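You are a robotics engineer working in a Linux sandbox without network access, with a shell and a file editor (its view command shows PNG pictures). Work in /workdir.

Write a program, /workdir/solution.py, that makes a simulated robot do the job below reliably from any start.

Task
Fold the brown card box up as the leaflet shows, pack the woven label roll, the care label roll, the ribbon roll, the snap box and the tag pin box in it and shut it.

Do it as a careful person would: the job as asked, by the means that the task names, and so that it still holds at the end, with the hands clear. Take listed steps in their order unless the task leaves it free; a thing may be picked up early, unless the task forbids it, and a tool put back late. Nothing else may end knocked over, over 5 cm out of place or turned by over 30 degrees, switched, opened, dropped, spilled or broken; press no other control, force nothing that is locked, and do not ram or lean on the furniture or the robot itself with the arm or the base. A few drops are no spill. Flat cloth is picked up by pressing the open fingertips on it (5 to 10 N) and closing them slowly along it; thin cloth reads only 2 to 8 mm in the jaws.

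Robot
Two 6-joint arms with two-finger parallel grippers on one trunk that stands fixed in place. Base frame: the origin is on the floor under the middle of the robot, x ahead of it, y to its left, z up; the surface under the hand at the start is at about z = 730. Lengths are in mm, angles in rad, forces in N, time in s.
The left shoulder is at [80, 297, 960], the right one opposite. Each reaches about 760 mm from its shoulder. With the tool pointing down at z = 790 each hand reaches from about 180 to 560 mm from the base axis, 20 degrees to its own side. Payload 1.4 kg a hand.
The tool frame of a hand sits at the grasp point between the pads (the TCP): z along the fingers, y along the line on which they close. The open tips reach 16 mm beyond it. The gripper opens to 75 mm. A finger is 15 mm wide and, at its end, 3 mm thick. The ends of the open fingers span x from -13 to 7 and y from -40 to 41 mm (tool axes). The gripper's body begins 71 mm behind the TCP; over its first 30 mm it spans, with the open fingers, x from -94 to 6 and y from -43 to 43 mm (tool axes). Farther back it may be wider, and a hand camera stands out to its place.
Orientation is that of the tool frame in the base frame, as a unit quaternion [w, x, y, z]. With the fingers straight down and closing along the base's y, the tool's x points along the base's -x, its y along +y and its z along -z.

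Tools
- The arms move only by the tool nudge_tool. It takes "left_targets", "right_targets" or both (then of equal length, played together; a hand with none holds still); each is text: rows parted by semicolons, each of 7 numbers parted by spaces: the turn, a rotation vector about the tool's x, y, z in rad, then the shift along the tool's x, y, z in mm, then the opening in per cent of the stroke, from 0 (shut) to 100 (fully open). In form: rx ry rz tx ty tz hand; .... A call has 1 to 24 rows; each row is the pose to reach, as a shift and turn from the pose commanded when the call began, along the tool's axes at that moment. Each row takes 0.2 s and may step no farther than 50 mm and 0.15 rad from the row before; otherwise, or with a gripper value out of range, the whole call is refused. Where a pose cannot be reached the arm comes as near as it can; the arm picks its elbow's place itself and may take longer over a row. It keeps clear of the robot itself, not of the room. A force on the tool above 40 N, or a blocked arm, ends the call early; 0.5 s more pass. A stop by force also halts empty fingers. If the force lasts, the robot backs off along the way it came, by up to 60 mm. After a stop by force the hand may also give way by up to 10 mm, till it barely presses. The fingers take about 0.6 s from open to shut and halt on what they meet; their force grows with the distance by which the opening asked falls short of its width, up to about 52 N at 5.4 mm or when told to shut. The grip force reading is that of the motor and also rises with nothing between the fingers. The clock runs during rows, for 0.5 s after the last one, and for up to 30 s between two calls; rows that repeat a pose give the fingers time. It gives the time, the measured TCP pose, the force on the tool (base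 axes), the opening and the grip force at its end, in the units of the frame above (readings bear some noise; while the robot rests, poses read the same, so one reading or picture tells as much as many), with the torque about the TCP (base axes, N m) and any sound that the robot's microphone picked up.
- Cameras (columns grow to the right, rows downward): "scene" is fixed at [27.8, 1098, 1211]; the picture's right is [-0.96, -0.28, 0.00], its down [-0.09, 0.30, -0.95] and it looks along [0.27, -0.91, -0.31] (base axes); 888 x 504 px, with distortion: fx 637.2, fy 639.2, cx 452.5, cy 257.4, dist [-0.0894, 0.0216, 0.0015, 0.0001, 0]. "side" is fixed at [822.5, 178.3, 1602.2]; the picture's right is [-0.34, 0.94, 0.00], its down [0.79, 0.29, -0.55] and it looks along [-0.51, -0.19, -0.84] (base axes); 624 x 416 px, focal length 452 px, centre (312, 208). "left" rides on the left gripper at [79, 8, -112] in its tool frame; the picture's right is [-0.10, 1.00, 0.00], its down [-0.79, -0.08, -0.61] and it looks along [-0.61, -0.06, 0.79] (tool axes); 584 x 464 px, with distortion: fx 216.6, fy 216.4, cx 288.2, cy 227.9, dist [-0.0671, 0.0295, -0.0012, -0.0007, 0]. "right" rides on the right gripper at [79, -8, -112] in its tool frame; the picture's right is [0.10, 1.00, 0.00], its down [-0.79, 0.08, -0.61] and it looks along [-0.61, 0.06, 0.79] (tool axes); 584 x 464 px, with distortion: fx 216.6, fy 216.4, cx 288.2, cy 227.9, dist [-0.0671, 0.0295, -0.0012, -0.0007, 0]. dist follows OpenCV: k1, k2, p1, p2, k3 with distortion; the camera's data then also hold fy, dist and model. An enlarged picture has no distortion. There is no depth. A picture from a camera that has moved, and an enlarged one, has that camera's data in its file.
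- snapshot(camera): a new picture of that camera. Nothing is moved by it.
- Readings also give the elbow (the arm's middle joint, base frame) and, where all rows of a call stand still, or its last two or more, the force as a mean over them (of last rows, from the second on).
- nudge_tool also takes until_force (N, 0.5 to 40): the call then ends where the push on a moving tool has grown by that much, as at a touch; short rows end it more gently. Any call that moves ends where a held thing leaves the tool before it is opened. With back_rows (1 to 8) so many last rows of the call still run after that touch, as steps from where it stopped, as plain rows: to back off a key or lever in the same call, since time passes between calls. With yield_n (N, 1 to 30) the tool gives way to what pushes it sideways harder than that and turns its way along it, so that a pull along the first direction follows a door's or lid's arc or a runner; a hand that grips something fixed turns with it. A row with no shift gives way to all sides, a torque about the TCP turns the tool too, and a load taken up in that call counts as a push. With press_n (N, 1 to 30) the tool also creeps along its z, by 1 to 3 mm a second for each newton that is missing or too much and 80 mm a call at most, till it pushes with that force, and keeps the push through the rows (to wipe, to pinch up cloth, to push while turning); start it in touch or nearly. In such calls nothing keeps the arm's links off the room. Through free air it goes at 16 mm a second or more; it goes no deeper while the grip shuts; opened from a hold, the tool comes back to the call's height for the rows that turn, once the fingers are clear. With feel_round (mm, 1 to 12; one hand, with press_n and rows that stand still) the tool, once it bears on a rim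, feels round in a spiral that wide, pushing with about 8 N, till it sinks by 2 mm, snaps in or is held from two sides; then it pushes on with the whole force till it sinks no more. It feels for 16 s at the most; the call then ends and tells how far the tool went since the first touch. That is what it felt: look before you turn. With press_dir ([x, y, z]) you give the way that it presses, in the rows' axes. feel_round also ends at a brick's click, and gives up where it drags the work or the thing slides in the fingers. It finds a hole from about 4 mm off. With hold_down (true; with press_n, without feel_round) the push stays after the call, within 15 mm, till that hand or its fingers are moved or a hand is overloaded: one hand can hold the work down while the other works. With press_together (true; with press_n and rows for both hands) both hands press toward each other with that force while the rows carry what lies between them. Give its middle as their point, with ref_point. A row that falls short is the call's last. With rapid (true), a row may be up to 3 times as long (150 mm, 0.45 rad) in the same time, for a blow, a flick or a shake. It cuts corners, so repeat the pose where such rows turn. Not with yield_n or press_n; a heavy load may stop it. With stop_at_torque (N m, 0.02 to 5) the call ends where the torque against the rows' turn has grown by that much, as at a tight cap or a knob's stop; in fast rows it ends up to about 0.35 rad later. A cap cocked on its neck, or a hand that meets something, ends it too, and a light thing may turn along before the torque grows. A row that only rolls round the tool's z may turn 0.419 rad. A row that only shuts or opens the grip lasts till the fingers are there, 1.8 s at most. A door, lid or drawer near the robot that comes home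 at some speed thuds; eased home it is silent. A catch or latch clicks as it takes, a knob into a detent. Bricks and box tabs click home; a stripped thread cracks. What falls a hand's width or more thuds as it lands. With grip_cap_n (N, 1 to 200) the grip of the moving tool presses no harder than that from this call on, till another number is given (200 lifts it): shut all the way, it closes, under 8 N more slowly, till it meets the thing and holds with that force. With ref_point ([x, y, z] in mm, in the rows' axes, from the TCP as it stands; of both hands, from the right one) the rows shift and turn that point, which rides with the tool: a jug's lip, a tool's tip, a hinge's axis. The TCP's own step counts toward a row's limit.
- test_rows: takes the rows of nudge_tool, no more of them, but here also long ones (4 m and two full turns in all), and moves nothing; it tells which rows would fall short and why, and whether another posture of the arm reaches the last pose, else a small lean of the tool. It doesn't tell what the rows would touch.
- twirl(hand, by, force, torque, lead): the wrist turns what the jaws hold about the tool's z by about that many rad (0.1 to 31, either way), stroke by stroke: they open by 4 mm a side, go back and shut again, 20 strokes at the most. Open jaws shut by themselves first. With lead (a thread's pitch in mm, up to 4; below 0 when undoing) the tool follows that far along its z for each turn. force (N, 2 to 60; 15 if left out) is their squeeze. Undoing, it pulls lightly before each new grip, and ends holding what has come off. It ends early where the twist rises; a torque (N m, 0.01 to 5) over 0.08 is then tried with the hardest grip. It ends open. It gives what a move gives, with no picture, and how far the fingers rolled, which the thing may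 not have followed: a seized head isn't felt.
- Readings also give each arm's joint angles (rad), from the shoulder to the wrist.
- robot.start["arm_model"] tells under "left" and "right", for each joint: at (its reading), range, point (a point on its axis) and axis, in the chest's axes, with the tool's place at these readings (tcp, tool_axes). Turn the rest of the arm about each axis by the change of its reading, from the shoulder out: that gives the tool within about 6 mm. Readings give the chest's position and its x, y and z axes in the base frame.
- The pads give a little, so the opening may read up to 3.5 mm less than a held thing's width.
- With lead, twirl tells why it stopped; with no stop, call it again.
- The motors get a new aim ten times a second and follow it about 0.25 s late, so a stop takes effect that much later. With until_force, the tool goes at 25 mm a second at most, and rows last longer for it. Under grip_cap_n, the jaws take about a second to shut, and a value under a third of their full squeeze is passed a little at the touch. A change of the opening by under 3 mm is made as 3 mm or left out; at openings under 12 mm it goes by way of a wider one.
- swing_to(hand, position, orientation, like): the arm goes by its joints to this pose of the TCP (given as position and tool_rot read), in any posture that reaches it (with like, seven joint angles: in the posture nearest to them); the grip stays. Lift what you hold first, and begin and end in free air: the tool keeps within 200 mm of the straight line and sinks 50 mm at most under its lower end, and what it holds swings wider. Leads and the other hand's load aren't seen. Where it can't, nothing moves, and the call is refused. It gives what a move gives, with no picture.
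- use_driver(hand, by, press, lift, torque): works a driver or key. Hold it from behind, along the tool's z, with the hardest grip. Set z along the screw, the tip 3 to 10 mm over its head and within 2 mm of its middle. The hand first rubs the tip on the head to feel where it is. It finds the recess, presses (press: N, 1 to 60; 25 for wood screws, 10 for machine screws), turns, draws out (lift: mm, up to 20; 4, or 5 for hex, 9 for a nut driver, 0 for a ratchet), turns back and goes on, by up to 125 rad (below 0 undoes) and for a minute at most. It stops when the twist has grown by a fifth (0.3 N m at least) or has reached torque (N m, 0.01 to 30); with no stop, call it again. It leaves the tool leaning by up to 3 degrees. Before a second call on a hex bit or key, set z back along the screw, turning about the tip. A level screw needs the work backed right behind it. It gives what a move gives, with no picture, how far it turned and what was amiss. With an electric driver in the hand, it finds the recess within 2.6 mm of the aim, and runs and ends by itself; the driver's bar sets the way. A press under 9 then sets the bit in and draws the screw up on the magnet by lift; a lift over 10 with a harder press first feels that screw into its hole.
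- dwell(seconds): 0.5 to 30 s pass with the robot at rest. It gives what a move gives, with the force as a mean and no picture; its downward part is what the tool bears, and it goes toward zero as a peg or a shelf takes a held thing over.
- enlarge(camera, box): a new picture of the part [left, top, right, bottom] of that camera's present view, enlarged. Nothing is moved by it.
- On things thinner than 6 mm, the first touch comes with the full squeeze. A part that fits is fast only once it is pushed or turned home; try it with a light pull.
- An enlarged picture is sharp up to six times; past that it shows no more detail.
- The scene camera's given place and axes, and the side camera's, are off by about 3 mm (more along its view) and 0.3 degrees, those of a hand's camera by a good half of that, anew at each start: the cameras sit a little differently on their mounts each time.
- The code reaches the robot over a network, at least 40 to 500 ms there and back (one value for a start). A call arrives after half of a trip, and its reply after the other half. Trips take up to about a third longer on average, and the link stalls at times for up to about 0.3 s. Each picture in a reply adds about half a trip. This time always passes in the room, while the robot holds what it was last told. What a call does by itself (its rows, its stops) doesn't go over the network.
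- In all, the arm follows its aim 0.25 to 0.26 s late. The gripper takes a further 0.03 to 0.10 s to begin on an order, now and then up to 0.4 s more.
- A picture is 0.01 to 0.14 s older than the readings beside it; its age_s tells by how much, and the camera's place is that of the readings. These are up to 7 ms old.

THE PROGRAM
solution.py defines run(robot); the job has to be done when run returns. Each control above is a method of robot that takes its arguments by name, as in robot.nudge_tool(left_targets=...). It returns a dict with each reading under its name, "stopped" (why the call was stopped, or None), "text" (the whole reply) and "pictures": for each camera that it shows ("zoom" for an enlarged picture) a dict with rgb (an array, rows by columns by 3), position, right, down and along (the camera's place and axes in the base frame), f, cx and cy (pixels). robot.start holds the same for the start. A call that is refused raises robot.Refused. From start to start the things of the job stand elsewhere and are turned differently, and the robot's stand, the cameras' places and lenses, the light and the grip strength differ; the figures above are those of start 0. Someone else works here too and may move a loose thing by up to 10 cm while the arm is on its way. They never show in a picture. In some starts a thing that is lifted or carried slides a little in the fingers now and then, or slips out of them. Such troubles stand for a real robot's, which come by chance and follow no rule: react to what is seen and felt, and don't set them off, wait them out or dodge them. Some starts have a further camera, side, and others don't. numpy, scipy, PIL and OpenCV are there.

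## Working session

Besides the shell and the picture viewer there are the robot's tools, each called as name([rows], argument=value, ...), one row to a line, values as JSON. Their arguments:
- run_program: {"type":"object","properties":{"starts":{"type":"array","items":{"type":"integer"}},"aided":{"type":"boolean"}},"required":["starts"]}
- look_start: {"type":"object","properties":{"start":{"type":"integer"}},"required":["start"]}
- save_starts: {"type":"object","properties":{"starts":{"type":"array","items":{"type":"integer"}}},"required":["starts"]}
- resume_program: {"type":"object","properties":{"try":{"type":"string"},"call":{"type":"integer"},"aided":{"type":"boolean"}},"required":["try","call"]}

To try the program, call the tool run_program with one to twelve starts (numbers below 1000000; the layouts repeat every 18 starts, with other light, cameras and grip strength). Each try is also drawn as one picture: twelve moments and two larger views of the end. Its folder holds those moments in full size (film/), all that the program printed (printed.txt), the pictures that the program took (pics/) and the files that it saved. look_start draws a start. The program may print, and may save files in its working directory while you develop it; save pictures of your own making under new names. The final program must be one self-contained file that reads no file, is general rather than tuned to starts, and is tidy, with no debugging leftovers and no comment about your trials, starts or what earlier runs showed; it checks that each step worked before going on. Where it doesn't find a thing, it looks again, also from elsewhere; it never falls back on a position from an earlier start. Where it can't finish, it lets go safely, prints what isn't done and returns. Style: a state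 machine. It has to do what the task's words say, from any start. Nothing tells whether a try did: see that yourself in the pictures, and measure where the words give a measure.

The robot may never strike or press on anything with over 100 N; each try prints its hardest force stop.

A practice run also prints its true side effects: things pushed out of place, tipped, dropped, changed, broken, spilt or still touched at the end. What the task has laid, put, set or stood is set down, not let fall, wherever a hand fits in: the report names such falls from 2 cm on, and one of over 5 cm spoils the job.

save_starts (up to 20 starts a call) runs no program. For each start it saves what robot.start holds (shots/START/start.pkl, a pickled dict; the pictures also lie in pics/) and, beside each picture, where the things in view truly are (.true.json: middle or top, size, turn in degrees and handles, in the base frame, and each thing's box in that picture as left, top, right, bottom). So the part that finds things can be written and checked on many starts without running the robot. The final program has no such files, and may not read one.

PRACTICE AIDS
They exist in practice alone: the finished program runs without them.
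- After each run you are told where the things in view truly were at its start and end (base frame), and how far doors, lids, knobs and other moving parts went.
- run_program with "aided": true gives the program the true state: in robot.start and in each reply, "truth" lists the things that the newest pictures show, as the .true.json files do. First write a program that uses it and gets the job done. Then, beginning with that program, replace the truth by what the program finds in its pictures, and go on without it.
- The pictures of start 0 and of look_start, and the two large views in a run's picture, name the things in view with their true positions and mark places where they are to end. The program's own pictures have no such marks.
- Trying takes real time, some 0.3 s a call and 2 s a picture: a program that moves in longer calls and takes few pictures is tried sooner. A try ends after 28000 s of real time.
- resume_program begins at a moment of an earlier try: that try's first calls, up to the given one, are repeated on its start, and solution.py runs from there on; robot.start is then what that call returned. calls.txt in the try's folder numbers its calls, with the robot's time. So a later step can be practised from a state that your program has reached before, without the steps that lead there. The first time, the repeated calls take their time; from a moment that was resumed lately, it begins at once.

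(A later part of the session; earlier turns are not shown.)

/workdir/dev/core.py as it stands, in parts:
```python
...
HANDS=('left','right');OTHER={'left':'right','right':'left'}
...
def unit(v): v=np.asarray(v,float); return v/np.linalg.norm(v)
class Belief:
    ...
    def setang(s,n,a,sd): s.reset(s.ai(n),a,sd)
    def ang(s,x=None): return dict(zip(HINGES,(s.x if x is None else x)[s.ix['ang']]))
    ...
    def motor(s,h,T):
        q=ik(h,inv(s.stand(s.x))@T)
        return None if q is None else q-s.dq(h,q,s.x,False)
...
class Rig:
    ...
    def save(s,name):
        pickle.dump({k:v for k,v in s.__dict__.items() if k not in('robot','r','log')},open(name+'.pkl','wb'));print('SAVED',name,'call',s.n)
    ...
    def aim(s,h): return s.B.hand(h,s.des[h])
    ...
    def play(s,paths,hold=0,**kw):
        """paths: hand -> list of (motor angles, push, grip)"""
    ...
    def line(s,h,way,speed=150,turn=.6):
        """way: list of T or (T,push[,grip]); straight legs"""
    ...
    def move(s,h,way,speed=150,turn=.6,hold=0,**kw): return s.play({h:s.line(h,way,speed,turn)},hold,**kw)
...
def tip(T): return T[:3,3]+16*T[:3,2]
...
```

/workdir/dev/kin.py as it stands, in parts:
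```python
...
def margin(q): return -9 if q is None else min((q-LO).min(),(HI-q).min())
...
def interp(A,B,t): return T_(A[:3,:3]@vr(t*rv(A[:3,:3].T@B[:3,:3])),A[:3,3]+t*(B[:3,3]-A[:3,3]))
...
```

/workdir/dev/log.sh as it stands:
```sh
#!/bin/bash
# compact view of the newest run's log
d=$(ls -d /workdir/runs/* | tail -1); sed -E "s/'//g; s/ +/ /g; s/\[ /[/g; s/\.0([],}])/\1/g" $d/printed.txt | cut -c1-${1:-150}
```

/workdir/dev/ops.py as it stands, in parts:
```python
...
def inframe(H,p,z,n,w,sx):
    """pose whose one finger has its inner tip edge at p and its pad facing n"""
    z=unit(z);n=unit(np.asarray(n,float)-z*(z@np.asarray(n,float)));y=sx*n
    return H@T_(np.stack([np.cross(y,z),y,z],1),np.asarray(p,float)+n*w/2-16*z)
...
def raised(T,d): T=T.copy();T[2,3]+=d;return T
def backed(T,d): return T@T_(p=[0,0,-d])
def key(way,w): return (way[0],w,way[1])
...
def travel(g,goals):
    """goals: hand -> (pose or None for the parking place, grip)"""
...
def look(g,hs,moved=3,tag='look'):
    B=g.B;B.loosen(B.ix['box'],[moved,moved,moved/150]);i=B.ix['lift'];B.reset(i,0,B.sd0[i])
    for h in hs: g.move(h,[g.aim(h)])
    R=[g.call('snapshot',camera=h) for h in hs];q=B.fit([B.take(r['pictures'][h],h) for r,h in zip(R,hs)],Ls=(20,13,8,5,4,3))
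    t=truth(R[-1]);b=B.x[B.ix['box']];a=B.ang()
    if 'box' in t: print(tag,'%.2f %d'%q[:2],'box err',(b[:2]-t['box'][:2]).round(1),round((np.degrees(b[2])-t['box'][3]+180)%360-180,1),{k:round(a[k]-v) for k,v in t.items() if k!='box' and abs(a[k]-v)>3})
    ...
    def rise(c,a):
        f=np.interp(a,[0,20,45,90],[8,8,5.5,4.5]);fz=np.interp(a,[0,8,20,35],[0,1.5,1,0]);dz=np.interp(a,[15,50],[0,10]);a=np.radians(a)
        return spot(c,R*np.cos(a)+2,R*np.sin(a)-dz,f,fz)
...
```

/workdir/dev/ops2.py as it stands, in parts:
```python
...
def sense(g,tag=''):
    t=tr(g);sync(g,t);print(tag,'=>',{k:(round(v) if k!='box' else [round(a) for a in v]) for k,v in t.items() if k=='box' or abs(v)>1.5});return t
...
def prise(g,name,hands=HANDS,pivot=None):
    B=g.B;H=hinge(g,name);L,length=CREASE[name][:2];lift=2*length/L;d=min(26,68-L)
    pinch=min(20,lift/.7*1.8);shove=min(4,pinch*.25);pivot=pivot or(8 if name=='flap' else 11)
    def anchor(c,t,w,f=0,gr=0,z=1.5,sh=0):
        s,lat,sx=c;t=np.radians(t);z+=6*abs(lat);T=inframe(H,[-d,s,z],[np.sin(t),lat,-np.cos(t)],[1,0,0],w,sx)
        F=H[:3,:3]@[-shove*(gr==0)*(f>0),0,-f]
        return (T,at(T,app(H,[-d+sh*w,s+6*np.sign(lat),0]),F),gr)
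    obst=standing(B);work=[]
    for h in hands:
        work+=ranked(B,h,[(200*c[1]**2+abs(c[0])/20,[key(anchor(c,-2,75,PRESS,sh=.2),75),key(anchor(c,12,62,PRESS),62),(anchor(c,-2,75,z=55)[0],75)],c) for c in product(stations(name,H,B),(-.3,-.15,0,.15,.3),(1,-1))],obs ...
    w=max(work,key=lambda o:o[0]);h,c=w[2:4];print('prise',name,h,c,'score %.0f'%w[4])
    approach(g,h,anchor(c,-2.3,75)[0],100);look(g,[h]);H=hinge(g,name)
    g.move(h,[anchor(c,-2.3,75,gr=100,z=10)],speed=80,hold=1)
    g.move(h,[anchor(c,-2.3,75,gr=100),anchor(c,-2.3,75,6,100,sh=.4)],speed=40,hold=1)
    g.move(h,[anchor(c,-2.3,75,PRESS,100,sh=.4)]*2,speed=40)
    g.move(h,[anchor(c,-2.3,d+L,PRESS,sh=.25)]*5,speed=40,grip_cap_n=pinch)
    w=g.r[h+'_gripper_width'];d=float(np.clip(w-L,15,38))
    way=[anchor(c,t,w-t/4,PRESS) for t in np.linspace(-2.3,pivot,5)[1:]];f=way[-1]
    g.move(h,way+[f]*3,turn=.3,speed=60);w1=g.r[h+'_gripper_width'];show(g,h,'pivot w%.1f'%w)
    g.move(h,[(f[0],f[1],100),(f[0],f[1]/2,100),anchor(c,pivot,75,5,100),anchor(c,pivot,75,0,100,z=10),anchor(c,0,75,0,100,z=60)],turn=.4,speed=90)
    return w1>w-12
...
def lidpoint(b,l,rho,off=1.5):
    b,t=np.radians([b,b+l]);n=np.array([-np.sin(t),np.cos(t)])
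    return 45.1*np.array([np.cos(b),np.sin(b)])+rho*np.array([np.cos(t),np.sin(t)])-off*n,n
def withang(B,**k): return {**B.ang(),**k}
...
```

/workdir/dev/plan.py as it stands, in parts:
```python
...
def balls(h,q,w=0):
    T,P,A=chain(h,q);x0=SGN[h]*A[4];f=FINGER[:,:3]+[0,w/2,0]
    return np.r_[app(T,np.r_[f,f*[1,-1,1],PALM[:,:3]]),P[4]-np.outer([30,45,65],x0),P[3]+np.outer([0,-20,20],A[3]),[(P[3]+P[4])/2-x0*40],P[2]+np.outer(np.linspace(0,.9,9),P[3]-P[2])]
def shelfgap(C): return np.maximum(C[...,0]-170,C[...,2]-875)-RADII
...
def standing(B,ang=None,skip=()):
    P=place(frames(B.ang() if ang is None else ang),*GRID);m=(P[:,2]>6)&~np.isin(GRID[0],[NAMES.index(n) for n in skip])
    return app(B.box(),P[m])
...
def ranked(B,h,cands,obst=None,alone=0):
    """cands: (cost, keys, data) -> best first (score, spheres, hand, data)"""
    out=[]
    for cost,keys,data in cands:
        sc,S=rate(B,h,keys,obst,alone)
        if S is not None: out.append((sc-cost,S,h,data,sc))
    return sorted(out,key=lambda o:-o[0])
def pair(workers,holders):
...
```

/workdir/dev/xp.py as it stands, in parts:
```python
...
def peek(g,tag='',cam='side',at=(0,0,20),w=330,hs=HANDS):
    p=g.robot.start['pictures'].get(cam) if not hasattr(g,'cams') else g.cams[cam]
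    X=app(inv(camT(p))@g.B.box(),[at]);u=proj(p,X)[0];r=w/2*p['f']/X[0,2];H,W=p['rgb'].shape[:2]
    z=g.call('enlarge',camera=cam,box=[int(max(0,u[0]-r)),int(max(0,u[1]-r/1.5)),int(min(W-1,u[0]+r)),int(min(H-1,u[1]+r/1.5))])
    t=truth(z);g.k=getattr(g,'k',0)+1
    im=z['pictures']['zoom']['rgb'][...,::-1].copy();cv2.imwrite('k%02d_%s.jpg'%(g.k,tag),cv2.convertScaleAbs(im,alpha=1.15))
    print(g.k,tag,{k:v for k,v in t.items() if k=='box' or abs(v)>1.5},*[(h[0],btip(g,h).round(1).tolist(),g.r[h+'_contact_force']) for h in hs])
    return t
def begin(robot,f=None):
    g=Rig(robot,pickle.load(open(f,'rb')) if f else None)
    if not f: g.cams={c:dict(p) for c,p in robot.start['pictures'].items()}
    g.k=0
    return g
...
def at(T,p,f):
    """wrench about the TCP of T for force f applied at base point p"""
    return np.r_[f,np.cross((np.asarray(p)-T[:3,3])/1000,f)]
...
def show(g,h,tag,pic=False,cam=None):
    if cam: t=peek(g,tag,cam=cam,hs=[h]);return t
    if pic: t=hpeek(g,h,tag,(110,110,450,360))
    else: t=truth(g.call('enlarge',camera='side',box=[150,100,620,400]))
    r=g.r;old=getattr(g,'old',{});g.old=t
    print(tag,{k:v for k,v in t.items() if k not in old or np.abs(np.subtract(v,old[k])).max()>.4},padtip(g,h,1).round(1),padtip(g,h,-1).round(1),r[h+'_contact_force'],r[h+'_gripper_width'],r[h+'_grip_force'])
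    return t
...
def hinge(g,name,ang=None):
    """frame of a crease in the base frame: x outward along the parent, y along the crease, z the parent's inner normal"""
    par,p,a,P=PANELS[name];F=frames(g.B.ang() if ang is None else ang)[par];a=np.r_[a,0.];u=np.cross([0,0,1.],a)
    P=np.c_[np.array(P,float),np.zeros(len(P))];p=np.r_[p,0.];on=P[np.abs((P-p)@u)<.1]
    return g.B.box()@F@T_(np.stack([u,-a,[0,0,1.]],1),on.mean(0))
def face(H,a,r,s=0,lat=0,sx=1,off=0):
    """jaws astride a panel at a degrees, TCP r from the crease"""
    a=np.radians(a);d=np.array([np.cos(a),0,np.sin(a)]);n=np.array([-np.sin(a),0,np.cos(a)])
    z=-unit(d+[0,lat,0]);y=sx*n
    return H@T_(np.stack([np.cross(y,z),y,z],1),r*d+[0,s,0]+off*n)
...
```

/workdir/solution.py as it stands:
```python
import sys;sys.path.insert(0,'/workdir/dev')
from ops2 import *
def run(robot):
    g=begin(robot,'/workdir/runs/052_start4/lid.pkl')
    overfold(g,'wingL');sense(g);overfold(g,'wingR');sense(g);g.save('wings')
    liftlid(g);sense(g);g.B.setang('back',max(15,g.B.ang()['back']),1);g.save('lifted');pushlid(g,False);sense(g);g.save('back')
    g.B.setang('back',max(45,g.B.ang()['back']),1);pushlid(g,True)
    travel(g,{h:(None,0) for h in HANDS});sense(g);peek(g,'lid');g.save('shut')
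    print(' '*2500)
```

```bash
cd /workdir && cat dev/vis.py; cat runs/048_start4/solution.py runs/049_start4/solution.py runs/050_start4/solution.py
```

```text
import cv2,numpy as np
from kin import *
TH=3.0
def mir(P): return [(-x,y) for x,y in P]
_side=[(96.5,-63.5),(141.7,-63.5),(141.7,63.5),(96.5,63.5)]
_fe=[(99.5,-63.3),(99.5,-122),(129.5,-122),(139.7,-102),(139.7,-63.3)]
_be=[(139.7,63.3),(139.7,95),(129.5,115.5),(99.5,115.5),(99.5,63.3)]
_wing=[(92.5,117.7),(99,118.5),(107,124),(115,133),(122,144),(129,158),(129,213.5),(92.5,227.7)]
# name: parent, hinge point, hinge axis, outline
PANELS={
 'floor':(None,None,None,[(-96.5,-66.5),(96.5,-66.5),(96.5,66.5),(-96.5,66.5)]),
 'sideR':('floor',(96.5,0),(0,-1),_side),'sideL':('floor',(-96.5,0),(0,1),mir(_side)[::-1]),
 'earFR':('sideR',(0,-63.3),(-1,0),_fe),'earFL':('sideL',(0,-63.3),(-1,0),mir(_fe)[::-1]),
 'earBR':('sideR',(0,63.3),(1,0),_be),'earBL':('sideL',(0,63.3),(1,0),mir(_be)[::-1]),
 'front':('floor',(0,-66.5),(-1,0),[(-98,-111.5),(98,-111.5),(98,-72),(96.5,-66.5),(-96.5,-66.5),(-98,-72)]),
 'top':('front',(0,-111.5),(-1,0),[(-93.5,-118.2),(93.5,-118.2),(93.5,-111.5),(-93.5,-111.5)]),
 'inner':('top',(0,-118.2),(-1,0),[(-93.5,-118.2),(-91,-162),(-71,-162),(-69,-165),(-37.5,-165),(-35,-162),(35,-162),(37.5,-165),(69,-165),(71,-162),(91,-162),(93.5,-118.2)]),
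 'back':('floor',(0,66.5),(1,0),[(-96.5,66.5),(96.5,66.5),(96.5,111.6),(-96.5,111.6)]),
 'lid':('back',(0,111.6),(1,0),[(-92.5,111.6),(92.5,111.6),(92.5,234.6),(-92.5,234.6)]),
 'wingR':('lid',(92.5,0),(0,-1),_wing),'wingL':('lid',(-92.5,0),(0,1),mir(_wing)[::-1]),
 'flap':('lid',(0,234.6),(1,0),[(-87,234.6),(87,234.6),(75.5,271.3),(-75.5,271.3)]),
}
NAMES=list(PANELS)
TRUE={'right side':'sideR','left side':'sideL','right front ear':'earFR','left front ear':'earFL','right back ear':'earBR','left back ear':'earBL','front wall':'front','wall top':'top','inner wall':'inner','back wall':'back','lid':'lid','right lid wing':'wingR','left lid wing':'wingL','lid flap':'flap'}
def frames(ang):
    F={}
    for n,(par,p,a,_) in PANELS.items():
        if par is None: F[n]=np.eye(4);continue
        R=vr(np.r_[a,0]*np.radians(ang.get(n,0.)));c=np.r_[p,0.]
        F[n]=F[par]@T_(R,c-R@c)
    return F
def app(T,P): return np.asarray(P)@T[:3,:3].T+T[:3,3]
def camT(p): 
    R=np.stack([p['right'],p['down'],p['along']],1);u,_,v=np.linalg.svd(R);return T_(u@v,p['position'])
def proj(p,X):
    z=np.maximum(X[...,2],1e-3);x=X[...,0]/z;y=X[...,1]/z
    if 'dist' in p:
        k1,k2,p1,p2,k3=p['dist'];r2=np.minimum(x*x+y*y,9);g=1+r2*(k1+r2*(k2+r2*k3))
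        x,y=x*g+2*p1*x*y+p2*(r2+2*x*x),y*g+p1*(r2+2*y*y)+2*p2*x*y
    return np.stack([x*p['f']+p['cx'],y*p.get('fy',p['f'])+p['cy']],-1)
def rays(p,uv):
    uv=np.asarray(uv,float).reshape(-1,1,2);K=np.array([[p['f'],0,p['cx']],[0,p.get('fy',p['f']),p['cy']],[0,0,1]])
    x=cv2.undistortPointsIter(uv,K,np.array(p.get('dist',[0]*5),float),None,None,(3,30,1e-6)).reshape(-1,2)
    return np.c_[x,np.ones(len(x))]
def boxT(truth):
    b=[t for t in truth if t['name']=='brown card box'][0]
    return T_(Rz(np.radians(b['yaw'])),np.array(b['centre'])+[0,0,.5])
def draw(p,Tcb,ang,im=None,col=(0,255,0),s=1,z=1.5):
    im=cv2.resize(p['rgb'][...,::-1].copy(),None,fx=s,fy=s,interpolation=cv2.INTER_CUBIC) if im is None else im
    F=frames(ang)
    for n,(_,_,_,P) in PANELS.items():
        P=np.array(P,float);Q=np.concatenate([np.linspace(a,b,8) for a,b in zip(P,np.roll(P,-1,0))])
        X=app(Tcb@F[n],np.c_[Q,np.full(len(Q),z)]);u=(proj(p,X)+.5)*s-.5
        ok=(X[:,2]>10)&(np.abs(u).max(1)<5000)&(np.hypot(X[:,0],X[:,1])<2.2*X[:,2])
        for i in range(len(u)-1):
            if ok[i] and ok[i+1]: cv2.line(im,tuple((u[i]*16).astype(int).tolist()),tuple((u[i+1]*16).astype(int).tolist()),col,1,cv2.LINE_AA,4)
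    return im
def loadpic(f):
    import json
    p=json.load(open(f[:-4]+'.json'));p['rgb']=cv2.imread(f)[...,::-1].copy();return p

def chroma(rgb,blur=0.7):
    f=cv2.GaussianBlur(rgb.astype(np.float32),(0,0),blur)+2
    a=np.log(f[...,0]/f[...,1]);b=np.log(f[...,1]/f[...,2]);v=f.mean(2)
    return a,b,v
def greypoint(a,b,v):
    m=(v>70)&(v<245)
    H,ea,eb=np.histogram2d(a[m][::3],b[m][::3],bins=50,range=[[-.25,.25],[-.25,.25]])
    H=cv2.GaussianBlur(H,(0,0),1.5);i,j=np.unravel_index(H.argmax(),H.shape)
    return ea[i]+.005,eb[j]+.005
def cardmap(rgb,blur=0.7):
    a,b,v=chroma(rgb,blur);g=greypoint(a,b,v);a=a-g[0];b=b-g[1]
    t=(a*.165+b*.255)/.0923;d=(a*.255-b*.165)/.304
    return np.clip(t,0,1)*np.exp(-(d/.11)**4)*np.clip((2.4-t)*2,0,1),t,v

def _samples(step=5.0):
    S=[]
    for k,n in enumerate(NAMES):
        P=np.array(PANELS[n][3],float)
        area=np.sum(P[:,0]*np.roll(P[:,1],-1)-P[:,1]*np.roll(P[:,0],-1))
        for a,b in zip(P,np.roll(P,-1,0)):
            L=np.linalg.norm(b-a);e=(b-a)/L;m=max(1,int(round(L/step)))
            if L<4: continue
            for t in (np.arange(m)+.5)/m: S.append([k,*(a+t*(b-a)),*e,*(np.sign(area)*np.array([e[1],-e[0]]))])
    return np.array(S)
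SAMP=_samples()
def clipnear(X,z0=15):
    out=[]
    for a,b in zip(X,np.roll(X,-1,0)):
        if a[2]>=z0: out.append(a)
        if (a[2]>=z0)!=(b[2]>=z0): out.append(a+(b-a)*(z0-a[2])/(b[2]-a[2]))
    return np.array(out)
def polypix(p,X):
    X=clipnear(X)
    if len(X)<3: return None
    t=np.arange(10)[None,:,None]/10
    X=(X[:,None]*(1-t)+np.roll(X,-1,0)[:,None]*t).reshape(-1,3)
    return np.clip(proj(p,X),-4000,4000)
def rendermask(p,Tcb,F):
    M=np.zeros(p['rgb'].shape[:2],np.uint8)
    for n in NAMES:
        P=np.array(PANELS[n][3],float)
        for z in (-1.5,1.5):
            u=polypix(p,app(Tcb@F[n],np.c_[P,np.full(len(P),z)]))
            if u is not None: cv2.fillPoly(M,[(u*8).round().astype(np.int32)],1,shift=3)
    return M
def samp(im,u,border=0):
    u=np.asarray(u,np.float32);sh=u.shape[:-1];u=u.reshape(len(u),-1,2)
    return cv2.remap(im,u[...,0].copy(),u[...,1].copy(),cv2.INTER_LINEAR,borderMode=cv2.BORDER_CONSTANT,borderValue=border).reshape(sh)
def place(F,k,P):
    M=np.array([F[n] for n in NAMES])[k]
    return np.einsum('nij,nj->ni',M[:,:3,:3],P)+M[:,:3,3]
def prep(p):
    if 'card' in p: return
    c,t,v=cardmap(p['rgb']);p['card']=c;p['v']=v
    vm=np.median(v[c>.8]) if (c>.8).sum()>200 else np.median(v)
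    dark=((v<.62*vm)&(c<.5)).astype(np.uint8)
    dark=cv2.dilate(cv2.morphologyEx(dark,cv2.MORPH_OPEN,np.ones((5,5),np.uint8)),np.ones((7,7),np.uint8))
    p['free']=(1-dark).astype(np.float32)
def silhouette(p,Tcb,ang):
    F=frames(ang);k=SAMP[:,0].astype(int);n=len(k)
    mk=lambda xy,z:app(Tcb,place(F,k,np.c_[xy,np.full(n,z)]))
    X=mk(SAMP[:,1:3],0);u=proj(p,X)
    e=proj(p,mk(SAMP[:,1:3]+SAMP[:,3:5],0))-u;le=np.linalg.norm(e,axis=1)+1e-9;nr=np.c_[e[:,1],-e[:,0]]/le[:,None]
    nr*=np.where(((proj(p,mk(SAMP[:,1:3]+SAMP[:,5:7],0))-u)*nr).sum(1)<0,-1,1)[:,None]
    z=np.where(((proj(p,mk(SAMP[:,1:3],1.5))-u)*nr).sum(1)>0,1.5,-1.5)
    P=np.c_[SAMP[:,1:3],z];u=proj(p,app(Tcb,place(F,k,P)))
    H,W=p['rgb'].shape[:2];M=rendermask(p,Tcb,F).astype(np.float32)
    ok=(X[:,2]>20)&(u[:,0]>3)&(u[:,0]<W-4)&(u[:,1]>3)&(u[:,1]<H-4)&(np.hypot(X[:,0],X[:,1])<2.3*X[:,2])
    ok&=samp(M,u[:,None]+nr[:,None]*np.array([2.5,4,6])[None,:,None]).max(1)<.3
    return k[ok],P[ok],u[ok],nr[ok],np.clip(le[ok]*5/4,.2,1)
def search(p,u,nr,L):
    w=4;s=np.arange(-L-w,L+w+.01,.5);U=u[:,None]+nr[:,None]*s[None,:,None]
    c=samp(p['card'],U);fr=samp(p['free'],U)
    m=2*w;ker=np.r_[np.linspace(.4,1,m),0,-np.linspace(1,.4,m)];ker/=ker[:m].sum()
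    sc=cv2.filter2D(c,-1,ker[None].astype(np.float32))[:,m:-m];fr=cv2.erode(fr,np.ones((1,2*m+1),np.uint8))[:,m:-m];s=s[m:-m]
    sc=sc*(fr>.9);j=(sc*(1-.3*(s/L)**2)).argmax(1);i=np.arange(len(u));best=sc[i,j]
    jj=np.clip(j,1,len(s)-2);a,b,c_=sc[i,jj-1],sc[i,jj],sc[i,jj+1]
    d=s[jj]+.5*np.clip(.5*(a-c_)/np.minimum(a-2*b+c_,-1e-6),-1,1)
    return d,(best>.4)&(j==jj),fr[:,len(s)//2]>.9
def expT(x): return T_(vr(x[:3]),x[3:6])
def fitcam(p,Tcb0,ang,sig=(.06,8),Ls=(35,25,16,10,6,4,3),piv=(0,-15,145)):
    """camera correction only"""
    prep(p);x=np.zeros(6);Pv=T_(p=piv);W=np.r_[[1/sig[0]]*3,[1/sig[1]]*3]
    Tx=lambda x:Pv@inv(expT(x))@inv(Pv)@Tcb0
    F=frames(ang);q=0;cov=np.eye(6)
    for L in Ls:
        k,P,u,nr,wt=silhouette(p,Tx(x),ang)
        if len(k)<10: return Tx(x),0,0,cov
        d,ok,vis=search(p,u,nr,L);tg=u+nr*d[:,None];X=place(F,k,P)[ok];n=nr[ok];tg=tg[ok]
        f=lambda x:((proj(p,app(Tx(x),X))-tg)*n).sum(1)
        for it in range(4):
            r=f(x);J=np.stack([(f(x+np.eye(6)[i]*h)-r)/h for i,h in enumerate([1e-4]*3+[1e-2]*3)],1)
            sc=max(.7,L/(3+it));w=wt[ok]/(1+(r/sc)**2)**2/(sc*sc*4)
            A=J.T@(J*w[:,None])+np.diag(W*W);x=x-np.linalg.solve(A,J.T@(w*r)+W*W*x)
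        cov=np.linalg.inv(A);r=f(x)
    return Tx(x),(np.abs(r)<1.2).sum()/max(1,vis.sum()),(np.abs(r)<1.2).sum(),cov
import sys;sys.path.insert(0,'/workdir/dev')
from ops2 import *
def run(robot):
    g=begin(robot,'/workdir/runs/047_start4/front.pkl')
    B=g.B;H=hinge(g,'front');A=B.ang();f0,t0,i0=A['front'],A['top'],A['inner'];hands=HANDS
    def spot(c,x,z,fx=0,fz=0,w=50,tilt=0):
        s,lat,sx=c;return inframe(H,[x,s,z+6*abs(lat)],[-tilt,lat,-1],[1,0,0],w,sx),app(H,[x,s,z]),H[:3,:3]@[fx,0,fz],w/.75
    push=lambda *a,**k:loaded(*spot(*a,**k))
    def on(c,f,t,i,F,w=50):
        p,n=chainpoint(f,t,i,32,2);d=n if f+t+i<180 else unit(n+[0,-1.])
        return spot(c,p[0]+2*max(0,-n[0]),p[1],*(F*d),w,np.interp(f+t+i,[60,100,130,175,220],[0,.25,.25,0,-.08]))
    e=chainpoint(f0,t0,i0,47,2)[0];z0=chainpoint(f0,t0,i0,30)[0][1];x0=max(e[0],45*np.cos(np.radians(f0)))+12;t1=max(t0+10,15)
    h,c,k,Th=frontplan(g,lambda c:[key(push(c,x0,z0),50),key(loaded(*on(c,91,max(t1,30),8,9.5)),50),key(loaded(*on(c,91,90,40,14,36)),36),(push(c,x0,z0+45)[0],50)],list(product((-15,0,15),(-.3,-.15,0,.15,.3),(1,-1))),hands,3,spots=(20,38))
    approach(g,h,push(c,x0,z0)[0],50/.75,k,Th,45);look(g,[h]);H=hinge(g,'front')
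    g.play({h:g.line(h,[push(c,x0,z0)],speed=70),k:g.line(k,hold(g,k,Th,H[:3,0]*3),speed=80)},hold=1)
    g.move(h,[loaded(*on(c,f,t0+(t1-t0)*u,i0+6*u,4.8*min(1,.3+u))) for u in np.linspace(0,1,9) for f in[f0+u*(91-f0)]],speed=60);show(g,h,'up')
    ts=np.linspace(t1,90,7)
    g.move(h,[loaded(*on(c,91,t,i0+8,8)) for t in ts],speed=40);show(g,h,'over')
    g.move(h,[loaded(*on(c,91,92,30,8,42))],speed=30,hold=1,grip_cap_n=25);show(g,h,'down');g.c=(h,c,k,Th);g.save('down')
    for i in (40,50,58,65,71,77,82,86,90,94,98):
        x,z=chainpoint(91,90,min(i,90),32,2)[0];g.move(h,[push(c,x,z,0,-6,-x+2.5-(i-90)*.5*(i>90),-.08)],speed=30,hold=2);show(g,h,'in%d'%i)
    g.save('in')
    for F in (10,15,20): g.move(h,[push(c,x,z,0,-F,6,-.08)],hold=2);show(g,h,'F%d'%F)
    g.move(h,[push(c,-22,z,0,0,38)]*4+[push(c,-22,95,0,0,38)],speed=80);g.move(k,unhold(g,k));sense(g)
    print(' '*1500)
import sys;sys.path.insert(0,'/workdir/dev')
from ops2 import *
def run(robot):
    g=begin(robot,'/workdir/runs/048_start4/down.pkl')
    B=g.B;H=hinge(g,'front');h,c,k,Th=g.c
    def spot(c,x,z,fx=0,fz=0,w=50,tilt=0):
        s,lat,sx=c;return inframe(H,[x,s,z+6*abs(lat)],[-tilt,lat,-1],[1,0,0],w,sx),app(H,[x,s,z]),H[:3,:3]@[fx,0,fz],w/.75
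    push=lambda *a,**k:loaded(*spot(*a,**k))
    for w in (32,26,22,18,15,12,9,6):
        x=2.5-w;z=np.interp(w,[9,18,32],[14,17,24]);g.move(h,[push(c,x,z,0,-7,w,-.08)],speed=30,hold=2);show(g,h,'in%d'%w)
    g.save('in')
    for F in (12,17,22): g.move(h,[push(c,-7,z-3,0,-F,9,-.08)[:2]+(8,)],hold=2);show(g,h,'F%d'%F)
    g.move(h,[push(c,-22,z,0,0,38)]*4+[push(c,-22,95,0,0,38)],speed=80);g.move(k,unhold(g,k));sense(g)
    print(' '*2500)
import sys;sys.path.insert(0,'/workdir/dev')
from ops2 import *
def run(robot):
    g=begin(robot,'/workdir/runs/049_start4/in.pkl')
    B=g.B;H=hinge(g,'front');h,c,k,Th=g.c
    def spot(c,x,z,fx=0,fz=0,w=50,tilt=0):
        s,lat,sx=c;return inframe(H,[x,s,z+6*abs(lat)],[-tilt,lat,-1],[1,0,0],w,sx),app(H,[x,s,z]),H[:3,:3]@[fx,0,fz],w/.75
    push=lambda *a,**k:loaded(*spot(*a,**k));z=14
    g.move(h,[push(c,-7,z,0,-15,9,-.08)[:2]+(8,)],hold=2);show(g,h,'F15')
    for cap in (15,11,8): g.move(h,[push(c,-7,z,0,-15,9,-.08)[:2]+(8,)],hold=3,grip_cap_n=cap);show(g,h,'cap%d'%cap)
    g.move(h,[push(c,-7,z,0,0,9,-.08)[:2]+(8,)],hold=1)
    g.move(h,[push(c,-18,z,0,0,30)]*4+[push(c,-18,70,0,0,30)],speed=80);show(g,h,'open')
    T=lambda z:lean(B,h,app(H,[-3.3,0,z]),0,0,0)
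    g.move(h,[(T(70),None,0)],speed=80,hold=2);g.move(h,[T(49)],speed=60,hold=1);show(g,h,'above')
    for F in (5,10,15,20): g.move(h,[(T(47),at(T(47),tip(T(47)),-F*UP))],hold=2);show(g,h,'press%d'%F)
    g.move(h,[T(47),T(100)],speed=80);g.move(k,unhold(g,k));sense(g);travel(g,{h:(None,0) for h in HANDS});peek(g,'front');g.save('rolled')
    print(' '*2500)
```

```bash
cd /workdir
cat >> dev/ops2.py <<'E'
def wallgrip(g,c,r=30): return face(hinge(g,'front'),90,r,*c,off=3.3)
def shutlid(g,hands=HANDS,rho=100):
    B=g.B;H=hinge(g,'back');A=B.ang();b0,l0=A['back'],A['lid'];l1=l0+.7*(15+l0*.67)
    def spot(c,x,z,fx=0,fz=0,w=30):
        s,lat,sx=c;T=inframe(H,[x,s,z+6*abs(lat)],[-.1,lat,-1],[-1,0,0],w,-sx);return (T,at(T,app(H,[x,s,z]),H[:3,:3]@[fx,0,fz]),w/.75)
    def on(c,b,l,F,gap=0):
        if b+l<90: p,n=lidpoint(b,l,123);return spot(c,p[0]+gap,p[1]-20,*(F*unit(n*[1,.5]))*(1+.8*n[1]))
        p,n=lidpoint(b,l,rho);return spot(c,p[0]+gap,p[1],*(F*(n+[0,-.45*abs(n[0])])),np.interp(l,[35,60],[30,0]))
    bs=np.linspace(b0,90,int((90-b0)/4)+2);rise=lambda c:[on(c,b,l0+(l1-l0)*u,2.4*u) for b in bs for u in[min(1,(b-b0+4)/(b0*.67+15))]]
    obst=standing(B,skip=['back','lid','flap','wingL','wingR']);work=[]
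    for h in hands: work+=ranked(B,h,[(80*c[1]**2+abs(c[0])/10,[key(on(c,90,88,4),0),key(on(c,b0,l0,0,12),30),key(on(c,90,l1,3),30),key(on(c,90,55,4),10)],c) for c in product((-40,-20,0,20,40),(-.3,0,.3),(1,-1))],obst,1)
    work.sort(key=lambda o:-o[0]);late=np.concatenate([standing(B,withang(B,back=91,lid=l),skip=['front','top','inner']) for l in (l0,30,40,50)])
    hs={k:ranked(B,k,[(10*abs(c[1]),[(wallgrip(g,c),7),(wallgrip(g,c),30),(backed(wallgrip(g,c),50),30)],c) for c in product((-70,-55,-40,40,55,70),(-1.2,-.9,-.6,-.3,0,.3,.6,.9,1.2),(1,-1))],late) for k in HANDS}
    sc,w,o,gap=pair(work,hs);h,c,k,ck=w[2],w[3],o[2],o[3]
    print('shutlid',h,c,ck,'score %.0f %.0f gap %.0f'%(w[4],o[4],gap))
    travel(g,{h:(raised(on(c,b0,l0,0,14)[0],55),40),k:(backed(wallgrip(g,ck),55),40)});look(g,[k]);H=hinge(g,'back');Tk=wallgrip(g,ck)
    g.play({h:g.line(h,[on(c,b0,l0,0,14)],speed=70),k:g.line(k,[Tk],speed=80)},hold=1)
    g.move(k,[(Tk,None,0)]*4+[(Tk,[0,0,-5],0)]*2,grip_cap_n=40);show(g,k,'gripped')
    R=rise(c)
    for i in range(0,len(R),6): g.move(h,R[i:i+6],speed=80);show(g,h,'up%d'%bs[i:i+6][-1])
    g.c=(h,c,k,ck);g.save('up')
    for ls in((l1,(l1+45)/2,45),(50,55),(60,65),(70,75),(80,85),(88,90)):
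        g.move(h,[on(c,90,l,3.6) for l in ls],speed=60);show(g,h,'lid%d'%ls[-1])
        if ls[-1]==55: g.move(k,[(Tk,None,0)]+[(Tk,None,35)]*2+[backed(Tk,60)])
    T=g.aim(h);g.move(h,[(T,at(T,tip(T),-10*UP))],hold=3);show(g,h,'pressed');peek(g,'pressed');g.move(h,[T,raised(T,60)],speed=50);show(g,h,'free')
E
cat > solution.py <<'E'
import sys;sys.path.insert(0,'/workdir/dev')
from ops2 import *
def run(robot):
    g=begin(robot,'/workdir/runs/053_start4/lifted.pkl')
    g.B.setang('back',2,1);g.B.setang('lid',16,1);g.B.setang('flap',98,1)
    shutlid(g)
    travel(g,{h:(None,0) for h in HANDS});sense(g);peek(g,'lid');g.save('shut')
    print(' '*2500)
E
python3 dev/dry.py 4
```

```text
shutlid right (20, 0, -1) (40, 0.6, 1) score 25 -25 gap 23
   no clear route
   no clear route
dry ok
```

```bash
cd /workdir && cat > /tmp/t.py <<'E'
import sys;sys.path.insert(0,'/workdir/dev')
from ops2 import *
st=pickle.load(open('/workdir/runs/053_start4/lifted.pkl','rb'))
class G: pass
g=G();g.B=B=st['B'];B.setang('back',2,1);B.setang('lid',16,1);B.setang('flap',98,1)
print(B.x[B.ix['box']],B.ang())
for l in (16,30,40,50):
  late=standing(B,withang(B,back=91,lid=l),skip=['front','top','inner']);print('l',l)
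  for c in product((-70,-40,40,70),(-.9,-.6,0,.6,.9,1.2),(1,-1)):
    T=wallgrip(g,c);q=B.motor('left',T)
    if margin(q)<.03: continue
    C=balls('left',q,7);far=np.ones(len(C),bool);far[TIPS]=False
    d=(cdist(C[far],late).min(1)-RADII[far])
    if d.min()>-5: print(c,app(B.box(),[0,0,0])[0].round(),tip(T).round(),T[:3,2].round(1),'m%.2f sh%.0f tb%.0f ob%.0f'%(margin(q),shelfgap(C).min(),(C[:,2]-RADII-TABLE)[far].min(),d.min()),d.argmin())
E
python3 /tmp/t.py | head -60
```

```text
[352.   18.   -2.9] {'sideR': np.float64(89.6), 'sideL': np.float64(90.12147696467487), 'earFR': np.float64(89.6), 'earFL': np.float64(89.6), 'earBR': np.float64(79.8), 'earBL': np.float64(75.50536280255818), 'front': np.float64(89.3), 'top': np.float64(86.3), 'inner': np.float64(92.8), 'back': np.float64(2.0), 'lid': np.float64(16.0), 'wingR': np.float64(87.89409560704124), 'wingL': np.float64(97.84749587766494), 'flap': np.float64(98.0)}
l 16
(-70, 0, -1) 352.0 [407.  94. 746.] [ 0. -0. -1.] m0.72 sh134 tb59 ob15 4
(-70, 0.6, -1) 352.0 [415.  96. 748.] [ 0.5  0.1 -0.9] m1.05 sh85 tb57 ob16 0
(-70, 0.9, -1) 352.0 [418.  97. 750.] [ 0.7  0.1 -0.7] m0.91 sh77 tb44 ob-0 23
(-40, 0, -1) 352.0 [378.  88. 746.] [ 0. -0. -1.] m0.79 sh105 tb59 ob17 1
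(-40, 0.6, -1) 352.0 [386.  90. 748.] [ 0.5  0.1 -0.9] m0.97 sh56 tb58 ob18 6
(-40, 0.9, -1) 352.0 [388.  90. 750.] [ 0.7  0.1 -0.7] m0.84 sh47 tb45 ob0 23
(40, 0, -1) 352.0 [300.  72. 746.] [ 0. -0. -1.] m0.94 sh27 tb60 ob15 31
(40, 0.6, -1) 352.0 [308.  73. 748.] [ 0.5  0.1 -0.9] m0.79 sh-23 tb59 ob16 0
(40, 0.9, -1) 352.0 [310.  74. 750.] [ 0.7  0.1 -0.7] m0.71 sh-31 tb46 ob12 0
(40, 1.2, -1) 352.0 [312.  74. 751.] [ 0.8  0.2 -0.6] m0.67 sh-35 tb24 ob8 0
(70, -0.6, -1) 352.0 [262.  64. 748.] [-0.5 -0.1 -0.9] m0.50 sh72 tb21 ob-4 31
(70, 0, 1) 352.0 [270.  65. 746.] [ 0. -0. -1.] m0.08 sh1 tb61 ob14 31
(70, 0, -1) 352.0 [270.  65. 746.] [ 0. -0. -1.] m0.98 sh-2 tb60 ob14 31
(70, 0.6, 1) 352.0 [278.  67. 748.] [ 0.5  0.1 -0.9] m0.33 sh-36 tb22 ob5 0
(70, 0.6, -1) 352.0 [278.  67. 748.] [ 0.5  0.1 -0.9] m0.75 sh-52 tb59 ob14 3
(70, 0.9, 1) 352.0 [281.  67. 750.] [ 0.7  0.1 -0.7] m0.41 sh-53 tb5 ob2 0
(70, 0.9, -1) 352.0 [281.  67. 750.] [ 0.7  0.1 -0.7] m0.70 sh-61 tb46 ob8 3
(70, 1.2, 1) 352.0 [282.  68. 751.] [ 0.8  0.2 -0.6] m0.47 sh-71 tb-8 ob2 0
(70, 1.2, -1) 352.0 [282.  68. 751.] [ 0.8  0.2 -0.6] m0.67 sh-64 tb25 ob5 3
l 30
(-70, 0, -1) 352.0 [407.  94. 746.] [ 0. -0. -1.] m0.72 sh134 tb59 ob8 15
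(-70, 0.6, -1) 352.0 [415.  96. 748.] [ 0.5  0.1 -0.9] m1.05 sh85 tb57 ob-2 9
(-40, 0, -1) 352.0 [378.  88. 746.] [ 0. -0. -1.] m0.79 sh105 tb59 ob7 18
(40, 0, -1) 352.0 [300.  72. 746.] [ 0. -0. -1.] m0.94 sh27 tb60 ob5 18
(70, 0, 1) 352.0 [270.  65. 746.] [ 0. -0. -1.] m0.08 sh1 tb61 ob5 14
(70, 0, -1) 352.0 [270.  65. 746.] [ 0. -0. -1.] m0.98 sh-2 tb60 ob5 18
(70, 0.6, 1) 352.0 [278.  67. 748.] [ 0.5  0.1 -0.9] m0.33 sh-36 tb22 ob5 0
(70, 0.9, 1) 352.0 [281.  67. 750.] [ 0.7  0.1 -0.7] m0.41 sh-53 tb5 ob2 0
(70, 1.2, 1) 352.0 [282.  68. 751.] [ 0.8  0.2 -0.6] m0.47 sh-71 tb-8 ob2 0
l 40
(70, 0.6, 1) 352.0 [278.  67. 748.] [ 0.5  0.1 -0.9] m0.33 sh-36 tb22 ob4 17
(70, 0.9, 1) 352.0 [281.  67. 750.] [ 0.7  0.1 -0.7] m0.41 sh-53 tb5 ob2 0
(70, 1.2, 1) 352.0 [282.  68. 751.] [ 0.8  0.2 -0.6] m0.47 sh-71 tb-8 ob2 0
l 50
(70, 0.6, 1) 352.0 [278.  67. 748.] [ 0.5  0.1 -0.9] m0.33 sh-36 tb22 ob0 17
(70, 0.9, 1) 352.0 [281.  67. 750.] [ 0.7  0.1 -0.7] m0.41 sh-53 tb5 ob2 0
(70, 1.2, 1) 352.0 [282.  68. 751.] [ 0.8  0.2 -0.6] m0.47 sh-71 tb-8 ob2 0
```

```bash
cd /workdir && python3 - <<'E'
s=open('dev/ops2.py').read()
s=s.replace("for l in (l0,30,40,50)])","for l in (l0,30)])").replace("for ls in((l1,(l1+45)/2,45),(50,55),(60,65),(70,75),(80,85),(88,90)):\n        g.move(h,[on(c,90,l,3.6) for l in ls],speed=60);show(g,h,'lid%d'%ls[-1])\n        if ls[-1]==55: g.move(k,[(Tk,None,0)]+[(Tk,None,35)]*2+[backed(Tk,60)])",
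"for ls in((l1,37),(41,45),(50,55),(60,65),(70,75),(80,85),(88,90)):\n        g.move(h,[on(c,90,l,3.6) for l in ls],speed=60);show(g,h,'lid%d'%ls[-1])\n        if ls[-1]==37: T=backed(Tk,40);T[:3,3]-=70*H[:3,0];g.move(k,[(Tk,None,0)]+[(Tk,None,35)]*2+[backed(Tk,40),T])")
s=s.replace("key(on(c,90,55,4),10)],c)","key(on(c,90,37,4),30)],c)")
open('dev/ops2.py','w').write(s)
E
python3 dev/dry.py 4
```

```text
shutlid right (20, 0, -1) (40, 0.6, 1) score 25 -25 gap 32
   no clear route
   no clear route
dry ok
```

```bash
cd /workdir && python3 - <<'E'
s=open('dev/ops2.py').read()
i=s.index('def shutlid')
a,b=s[:i],s[i:]
b=b.replace("T=inframe(H,[x,s,z+6*abs(lat)],[-.1,lat,-1]","T=inframe(H,[x,s,z+6*abs(lat)],[-np.interp(x,[-40,20],[.45,.1]),lat,-1]").replace("product((-40,-20,0,20,40),","product((-60,-30,0,30,60),").replace("abs(c[0])/10","abs(c[0])/20")
open('dev/ops2.py','w').write(a+b)
E
python3 dev/dry.py 4
```

```text
shutlid right (-30, 0, -1) (-70, -0.3, -1) score 25 8 gap 32
   no clear route
dry ok
```

resume_program(try="053_start4", call=411, aided=true)

```text
start 4: the program ran to its end; ended at 713 s after 42 calls; force stops 0; side effects: trims box lid is still touched; trims box flap is still touched; picture: runs/054_start4/film.png
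truly, at the start (base frame, mm): brown card box middle [379.0, 28.0, 731.0], turned 177.0 degrees; woven label roll middle [491.0, -284.0, 739.0], turned 12.0 degrees; brown card box inside top [379.0, 26.0, 733.0], turned 177.0 degrees; care label roll middle [602.0, -163.0, 740.0], turned -83.0 degrees; ribbon roll middle [576.0, 24.0, 738.0], turned -171.0 degrees; snap box middle [693.0, 242.0, 740.0], turned 122.0 degrees; tag pin box middle [600.0, 123.0, 740.0], turned -125.0 degrees; brown card box wall top middle [384.0, 143.0, 731.0], turned to -0.0 degrees (shut 90.0, open 0.0); brown card box inner wall middle [386.0, 168.0, 731.0], turned to 0.0 degrees (shut 90.0, open 0.0); brown card box front wall middle [383.0, 117.0, 731.0], turned to -0.0 degrees (shut 90.0, open 0.0); brown card box right front ear middle [264.0, 125.0, 731.0], turned to -0.0 degrees (shut 90.0, open 0.0); brown card box left front ear middle [502.0, 114.0, 731.0], turned to -0.0 degrees (shut 90.0, open 0.0); brown card box right side middle [260.0, 33.0, 731.0], turned to 0.0 degrees (shut 90.0, open 0.0); brown card box left side middle [498.0, 22.0, 731.0], turned to 0.0 degrees (shut 90.0, open 0.0); brown card box back wall middle [375.0, -62.0, 731.0], turned to -0.0 degrees (shut 90.0, open 0.0); brown card box right back ear middle [256.0, -56.0, 731.0], turned to 0.0 degrees (shut 90.0, open 0.0)
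truly, at the end (base frame, mm): brown card box middle [322.0, -271.0, 767.0], turned -180.0 degrees; woven label roll middle [491.0, -286.0, 739.0], turned 12.0 degrees; brown card box inside top [322.0, -272.0, 769.0], turned -180.0 degrees; care label roll middle [602.0, -163.0, 740.0], turned -83.0 degrees; ribbon roll middle [582.0, 23.0, 738.0], turned -172.0 degrees; snap box middle [693.0, 242.0, 740.0], turned 122.0 degrees; tag pin box middle [600.0, 123.0, 740.0], turned -125.0 degrees; brown card box lid flap middle [327.0, -339.0, 968.0], turned to -12.9 degrees (shut 90.0, open 0.0); brown card box lid middle [326.0, -351.0, 889.0], turned to 63.6 degrees (shut 90.0, open 0.0); brown card box right lid wing middle [233.0, -335.0, 891.0], turned to 87.9 degrees (shut 90.0, open 0.0); brown card box left lid wing middle [415.0, -334.0, 886.0], turned to 97.7 degrees (shut 90.0, open 0.0); brown card box right back ear middle [252.0, -312.0, 820.0], turned to 95.7 degrees (shut 90.0, open 0.0); brown card box back wall middle [324.0, -346.0, 815.0], turned to 7.7 degrees (shut 90.0, open 0.0); brown card box left back ear middle [394.0, -313.0, 816.0], turned to 91.8 degrees (shut 90.0, open 0.0); brown card box right side middle [226.0, -260.0, 789.0], turned to 89.1 degrees (shut 90.0, open 0.0); brown card box left side middle [418.0, -259.0, 785.0], turned to 91.7 degrees (shut 90.0, open 0.0)
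truly, parts that move: brown card box wall top turns from 90 (shut) to 0 (open) degrees: -0 at the start, -0 to 89.6 on the way, 88 at the end; brown card box inner wall turns from 90 (shut) to 0 (open) degrees: 0 at the start, 0 to 93.7 on the way, 91.1 at the end; brown card box front wall turns from 90 (shut) to 0 (open) degrees: -0 at the start, -0 to 90.5 on the way, 89.4 at the end; brown card box right front ear turns from 90 (shut) to 0 (open) degrees: -0 at the start, -0 to -0 on the way, -0 at the end; brown card box left front ear turns from 90 (shut) to 0 (open) degrees: -0 at the start, -0 to -0 on the way, -0 at the end; brown card box right side turns from 90 (shut) to 0 (open) degrees: 0 at the start, 0 to 89.7 on the way, 89.1 at the end; brown card box left side turns from 90 (shut) to 0 (open) degrees: 0 at the start, 0 to 91.7 on the way, 91.7 at the end; brown card box back wall turns from 90 (shut) to 0 (open) degrees: -0 at the start, -0.2 to 17.1 on the way, 7.7 at the end
```

```bash
cd /workdir && dev/log.sh 220; ls runs/054_start4 runs/054_start4/film
```

```text
shutlid right (-30, 0, -1) (-70, -0.3, -1) score 25 8 gap 32
 no clear route
look 0.81 72 box err [0.3 0.6] 0.0 {flap: 20}
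gripped {box: [354, 14, 732, -166, 0], flap: 78.1, lid: 11.7, sideL: 91.5, wingR: 87.9, inner: 93.7, front: 90.5, earBL: 75.9} [-67. -54.8 34. ] [-66.8 -63.8 33.8] [1.3, 0.3, 15.3] 9.0 37.3
up21 {box: [354, 15, 732, -166, 0], flap: 72.2, sideL: 90.4, top: 86.9, lid: 51.3, front: 89.7, earBR: 79.6} [33.8 175.6 104.1] [33.9 145.8 107.6] [0.1, -2.2, -0.4] 30.0 4.6
up44 {box: [353, 15, 734, -166, 2], flap: 46.6, sideL: 89.1, top: 88.5, inner: 92.1, front: 90.5, lid: 69.6, earBL: 76.8} [35.8 117.6 130.3] [36.3 87.2 134.2] [-3.8, -4.3, -0.4] 30.6 3.2
up67 {box: [352, 16, 735, -167, 3], flap: 13.7, top: 89.6, inner: 91, lid: 88.9, earBL: 77.5} [38.5 72.9 133.3] [38.6 42.8 138.8] [2.8, -0.7, -0.5] 30.6 2.4
up90 {box: [348, 20, 734, -169, 3], flap: 5.4, lid: 88, wingR: 87.3, earBL: 95.8, earBR: 99.6} [43.2 54.7 130.7] [42.3 24.7 139.2] [-2.7, -14.8, 10.5] 31.2 5.8
SAVED up call 427
lid37 {box: [347, 22, 733, -170, 1], flap: 0.1, front: 89.4, lid: 86.8, wingR: 87.8, earBL: 99.6, earBR: 111.6} [45.4 50. 129. ] [44.1 22.9 136.6] [-1.3, -14.1, 12] 28.2 7.0
 ! 430 [stopped in row 3 (right hand): the held thing left the tool; the commanded pose is now the measured one]
lid45 {box: [354, 98, 731, -173, 0], flap: -27.6, top: 88, lid: 95.5, sideL: 91.7, wingR: 100.5, earBR: 107.1, earBL: 94.2} [25.5 -6.8 119. ] [25.4 -22.1 125.9] [0.6, -1.9, 5.6] 16.8 1.4
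lid55 {box: [353, 108, 731, -173, 0], flap: -42.4, lid: 95, wingR: 94.7, earBR: 97.7, earBL: 87.8} [25.4 -12.9 116.3] [25.2 -20.6 119.8] [0, -4.4, 12.4] 8.4 17.7
lid65 {box: [353, 109, 731, -173, 0], flap: -51.8, lid: 111.5, wingR: 100.9, earBR: 132.5, earBL: 121.3} [24.6 -23. 103.4] [24.3 -31.1 107.3] [0.5, -2.3, 12.3] 9.0 21.6
lid75 {flap: -69.3, lid: 121.2, wingR: 104.8, earBR: 150.1, earBL: 135.6} [22.9 -39.4 94.4] [22.6 -48.2 98.9] [-1.8, 0.2, 14.4] 9.9 26.1
lid85 {box: [352, 108, 731, -173, 0], flap: -80.8, lid: 128.2, earBR: 159.9, earBL: 148} [21.4 -50.1 85.6] [21.1 -59.3 90.7] [-0.6, 0.1, 17.3] 10.5 28.2
lid90 {box: [352, 108, 731, -172, 0], flap: -83.5, wingR: 106, earBR: 161.4, earBL: 153} [20.5 -57. 82.3] [20.3 -66.2 87.9] [-2.7, 1, 16.3] 10.8 23.0
pressed {flap: -85, wingR: 107.4, earBR: 162, sideR: 89.1} [20. -61.4 78.7] [19.8 -70.9 84.5] [-2.8, 2.4, 20.9] 11.1 23.7
1 pressed {box: [352, 107, 731, -172, 0], flap: -85.3, top: 88, lid: 128.5, inner: 91.1, front: 89.4, sideL: 91.7, wingR: 107.7, earBR: 161.8, sideR: 89.1} (l, [-79.1, -136.3, 50.9], [3.2, -1.1, -1.7]) (r, [19.9, -66.1, 
free {box: [348, 103, 731, -169, 0], flap: -58.3, lid: 115.2, wingR: 104.3, earBL: 136.9, earBR: 148.8} [23.4 -38.4 109.8] [23.4 -41.1 111.1] [-0.5, -0.2, -1.1] 3.0 16.8
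resync left [-0.001, -0.01, 0.018, -0.018, 0.015, -0.002]
resync right [0.005, -0.002, -0.013, -0.014, 0.006, 0.015]
 => {box: [322, -271, 767, -180, 31], flap: -13, lid: 64, wingR: 88, wingL: 98, earBR: 96, back: 8, earBL: 92, sideR: 89, sideL: 92}
2 lid {box: [322, -271, 767, -180, 31], flap: -12.9, lid: 63.6, wingR: 87.9, wingL: 97.7, earBR: 95.7, back: 7.7, earBL: 91.8, sideR: 89.1, sideL: 91.7} (l, [34.8, -610.4, 224.1], [2.4, -0.9, 1.3]) (r, [36.1, 68.4, 220],
SAVED shut call 453
 
runs/054_start4:
calls.txt
film
film.png
k01_pressed.jpg
k02_lid.jpg
pics
printed.txt
shut.pkl
solution.py
up.pkl

runs/054_start4/film:
00_585s.png
01_585s.png
02_616s.png
03_616s.png
04_616s.png
05_649s.png
06_649s.png
07_683s.png
08_683s.png
09_683s.png
10_713s.png
11_713s.png
```

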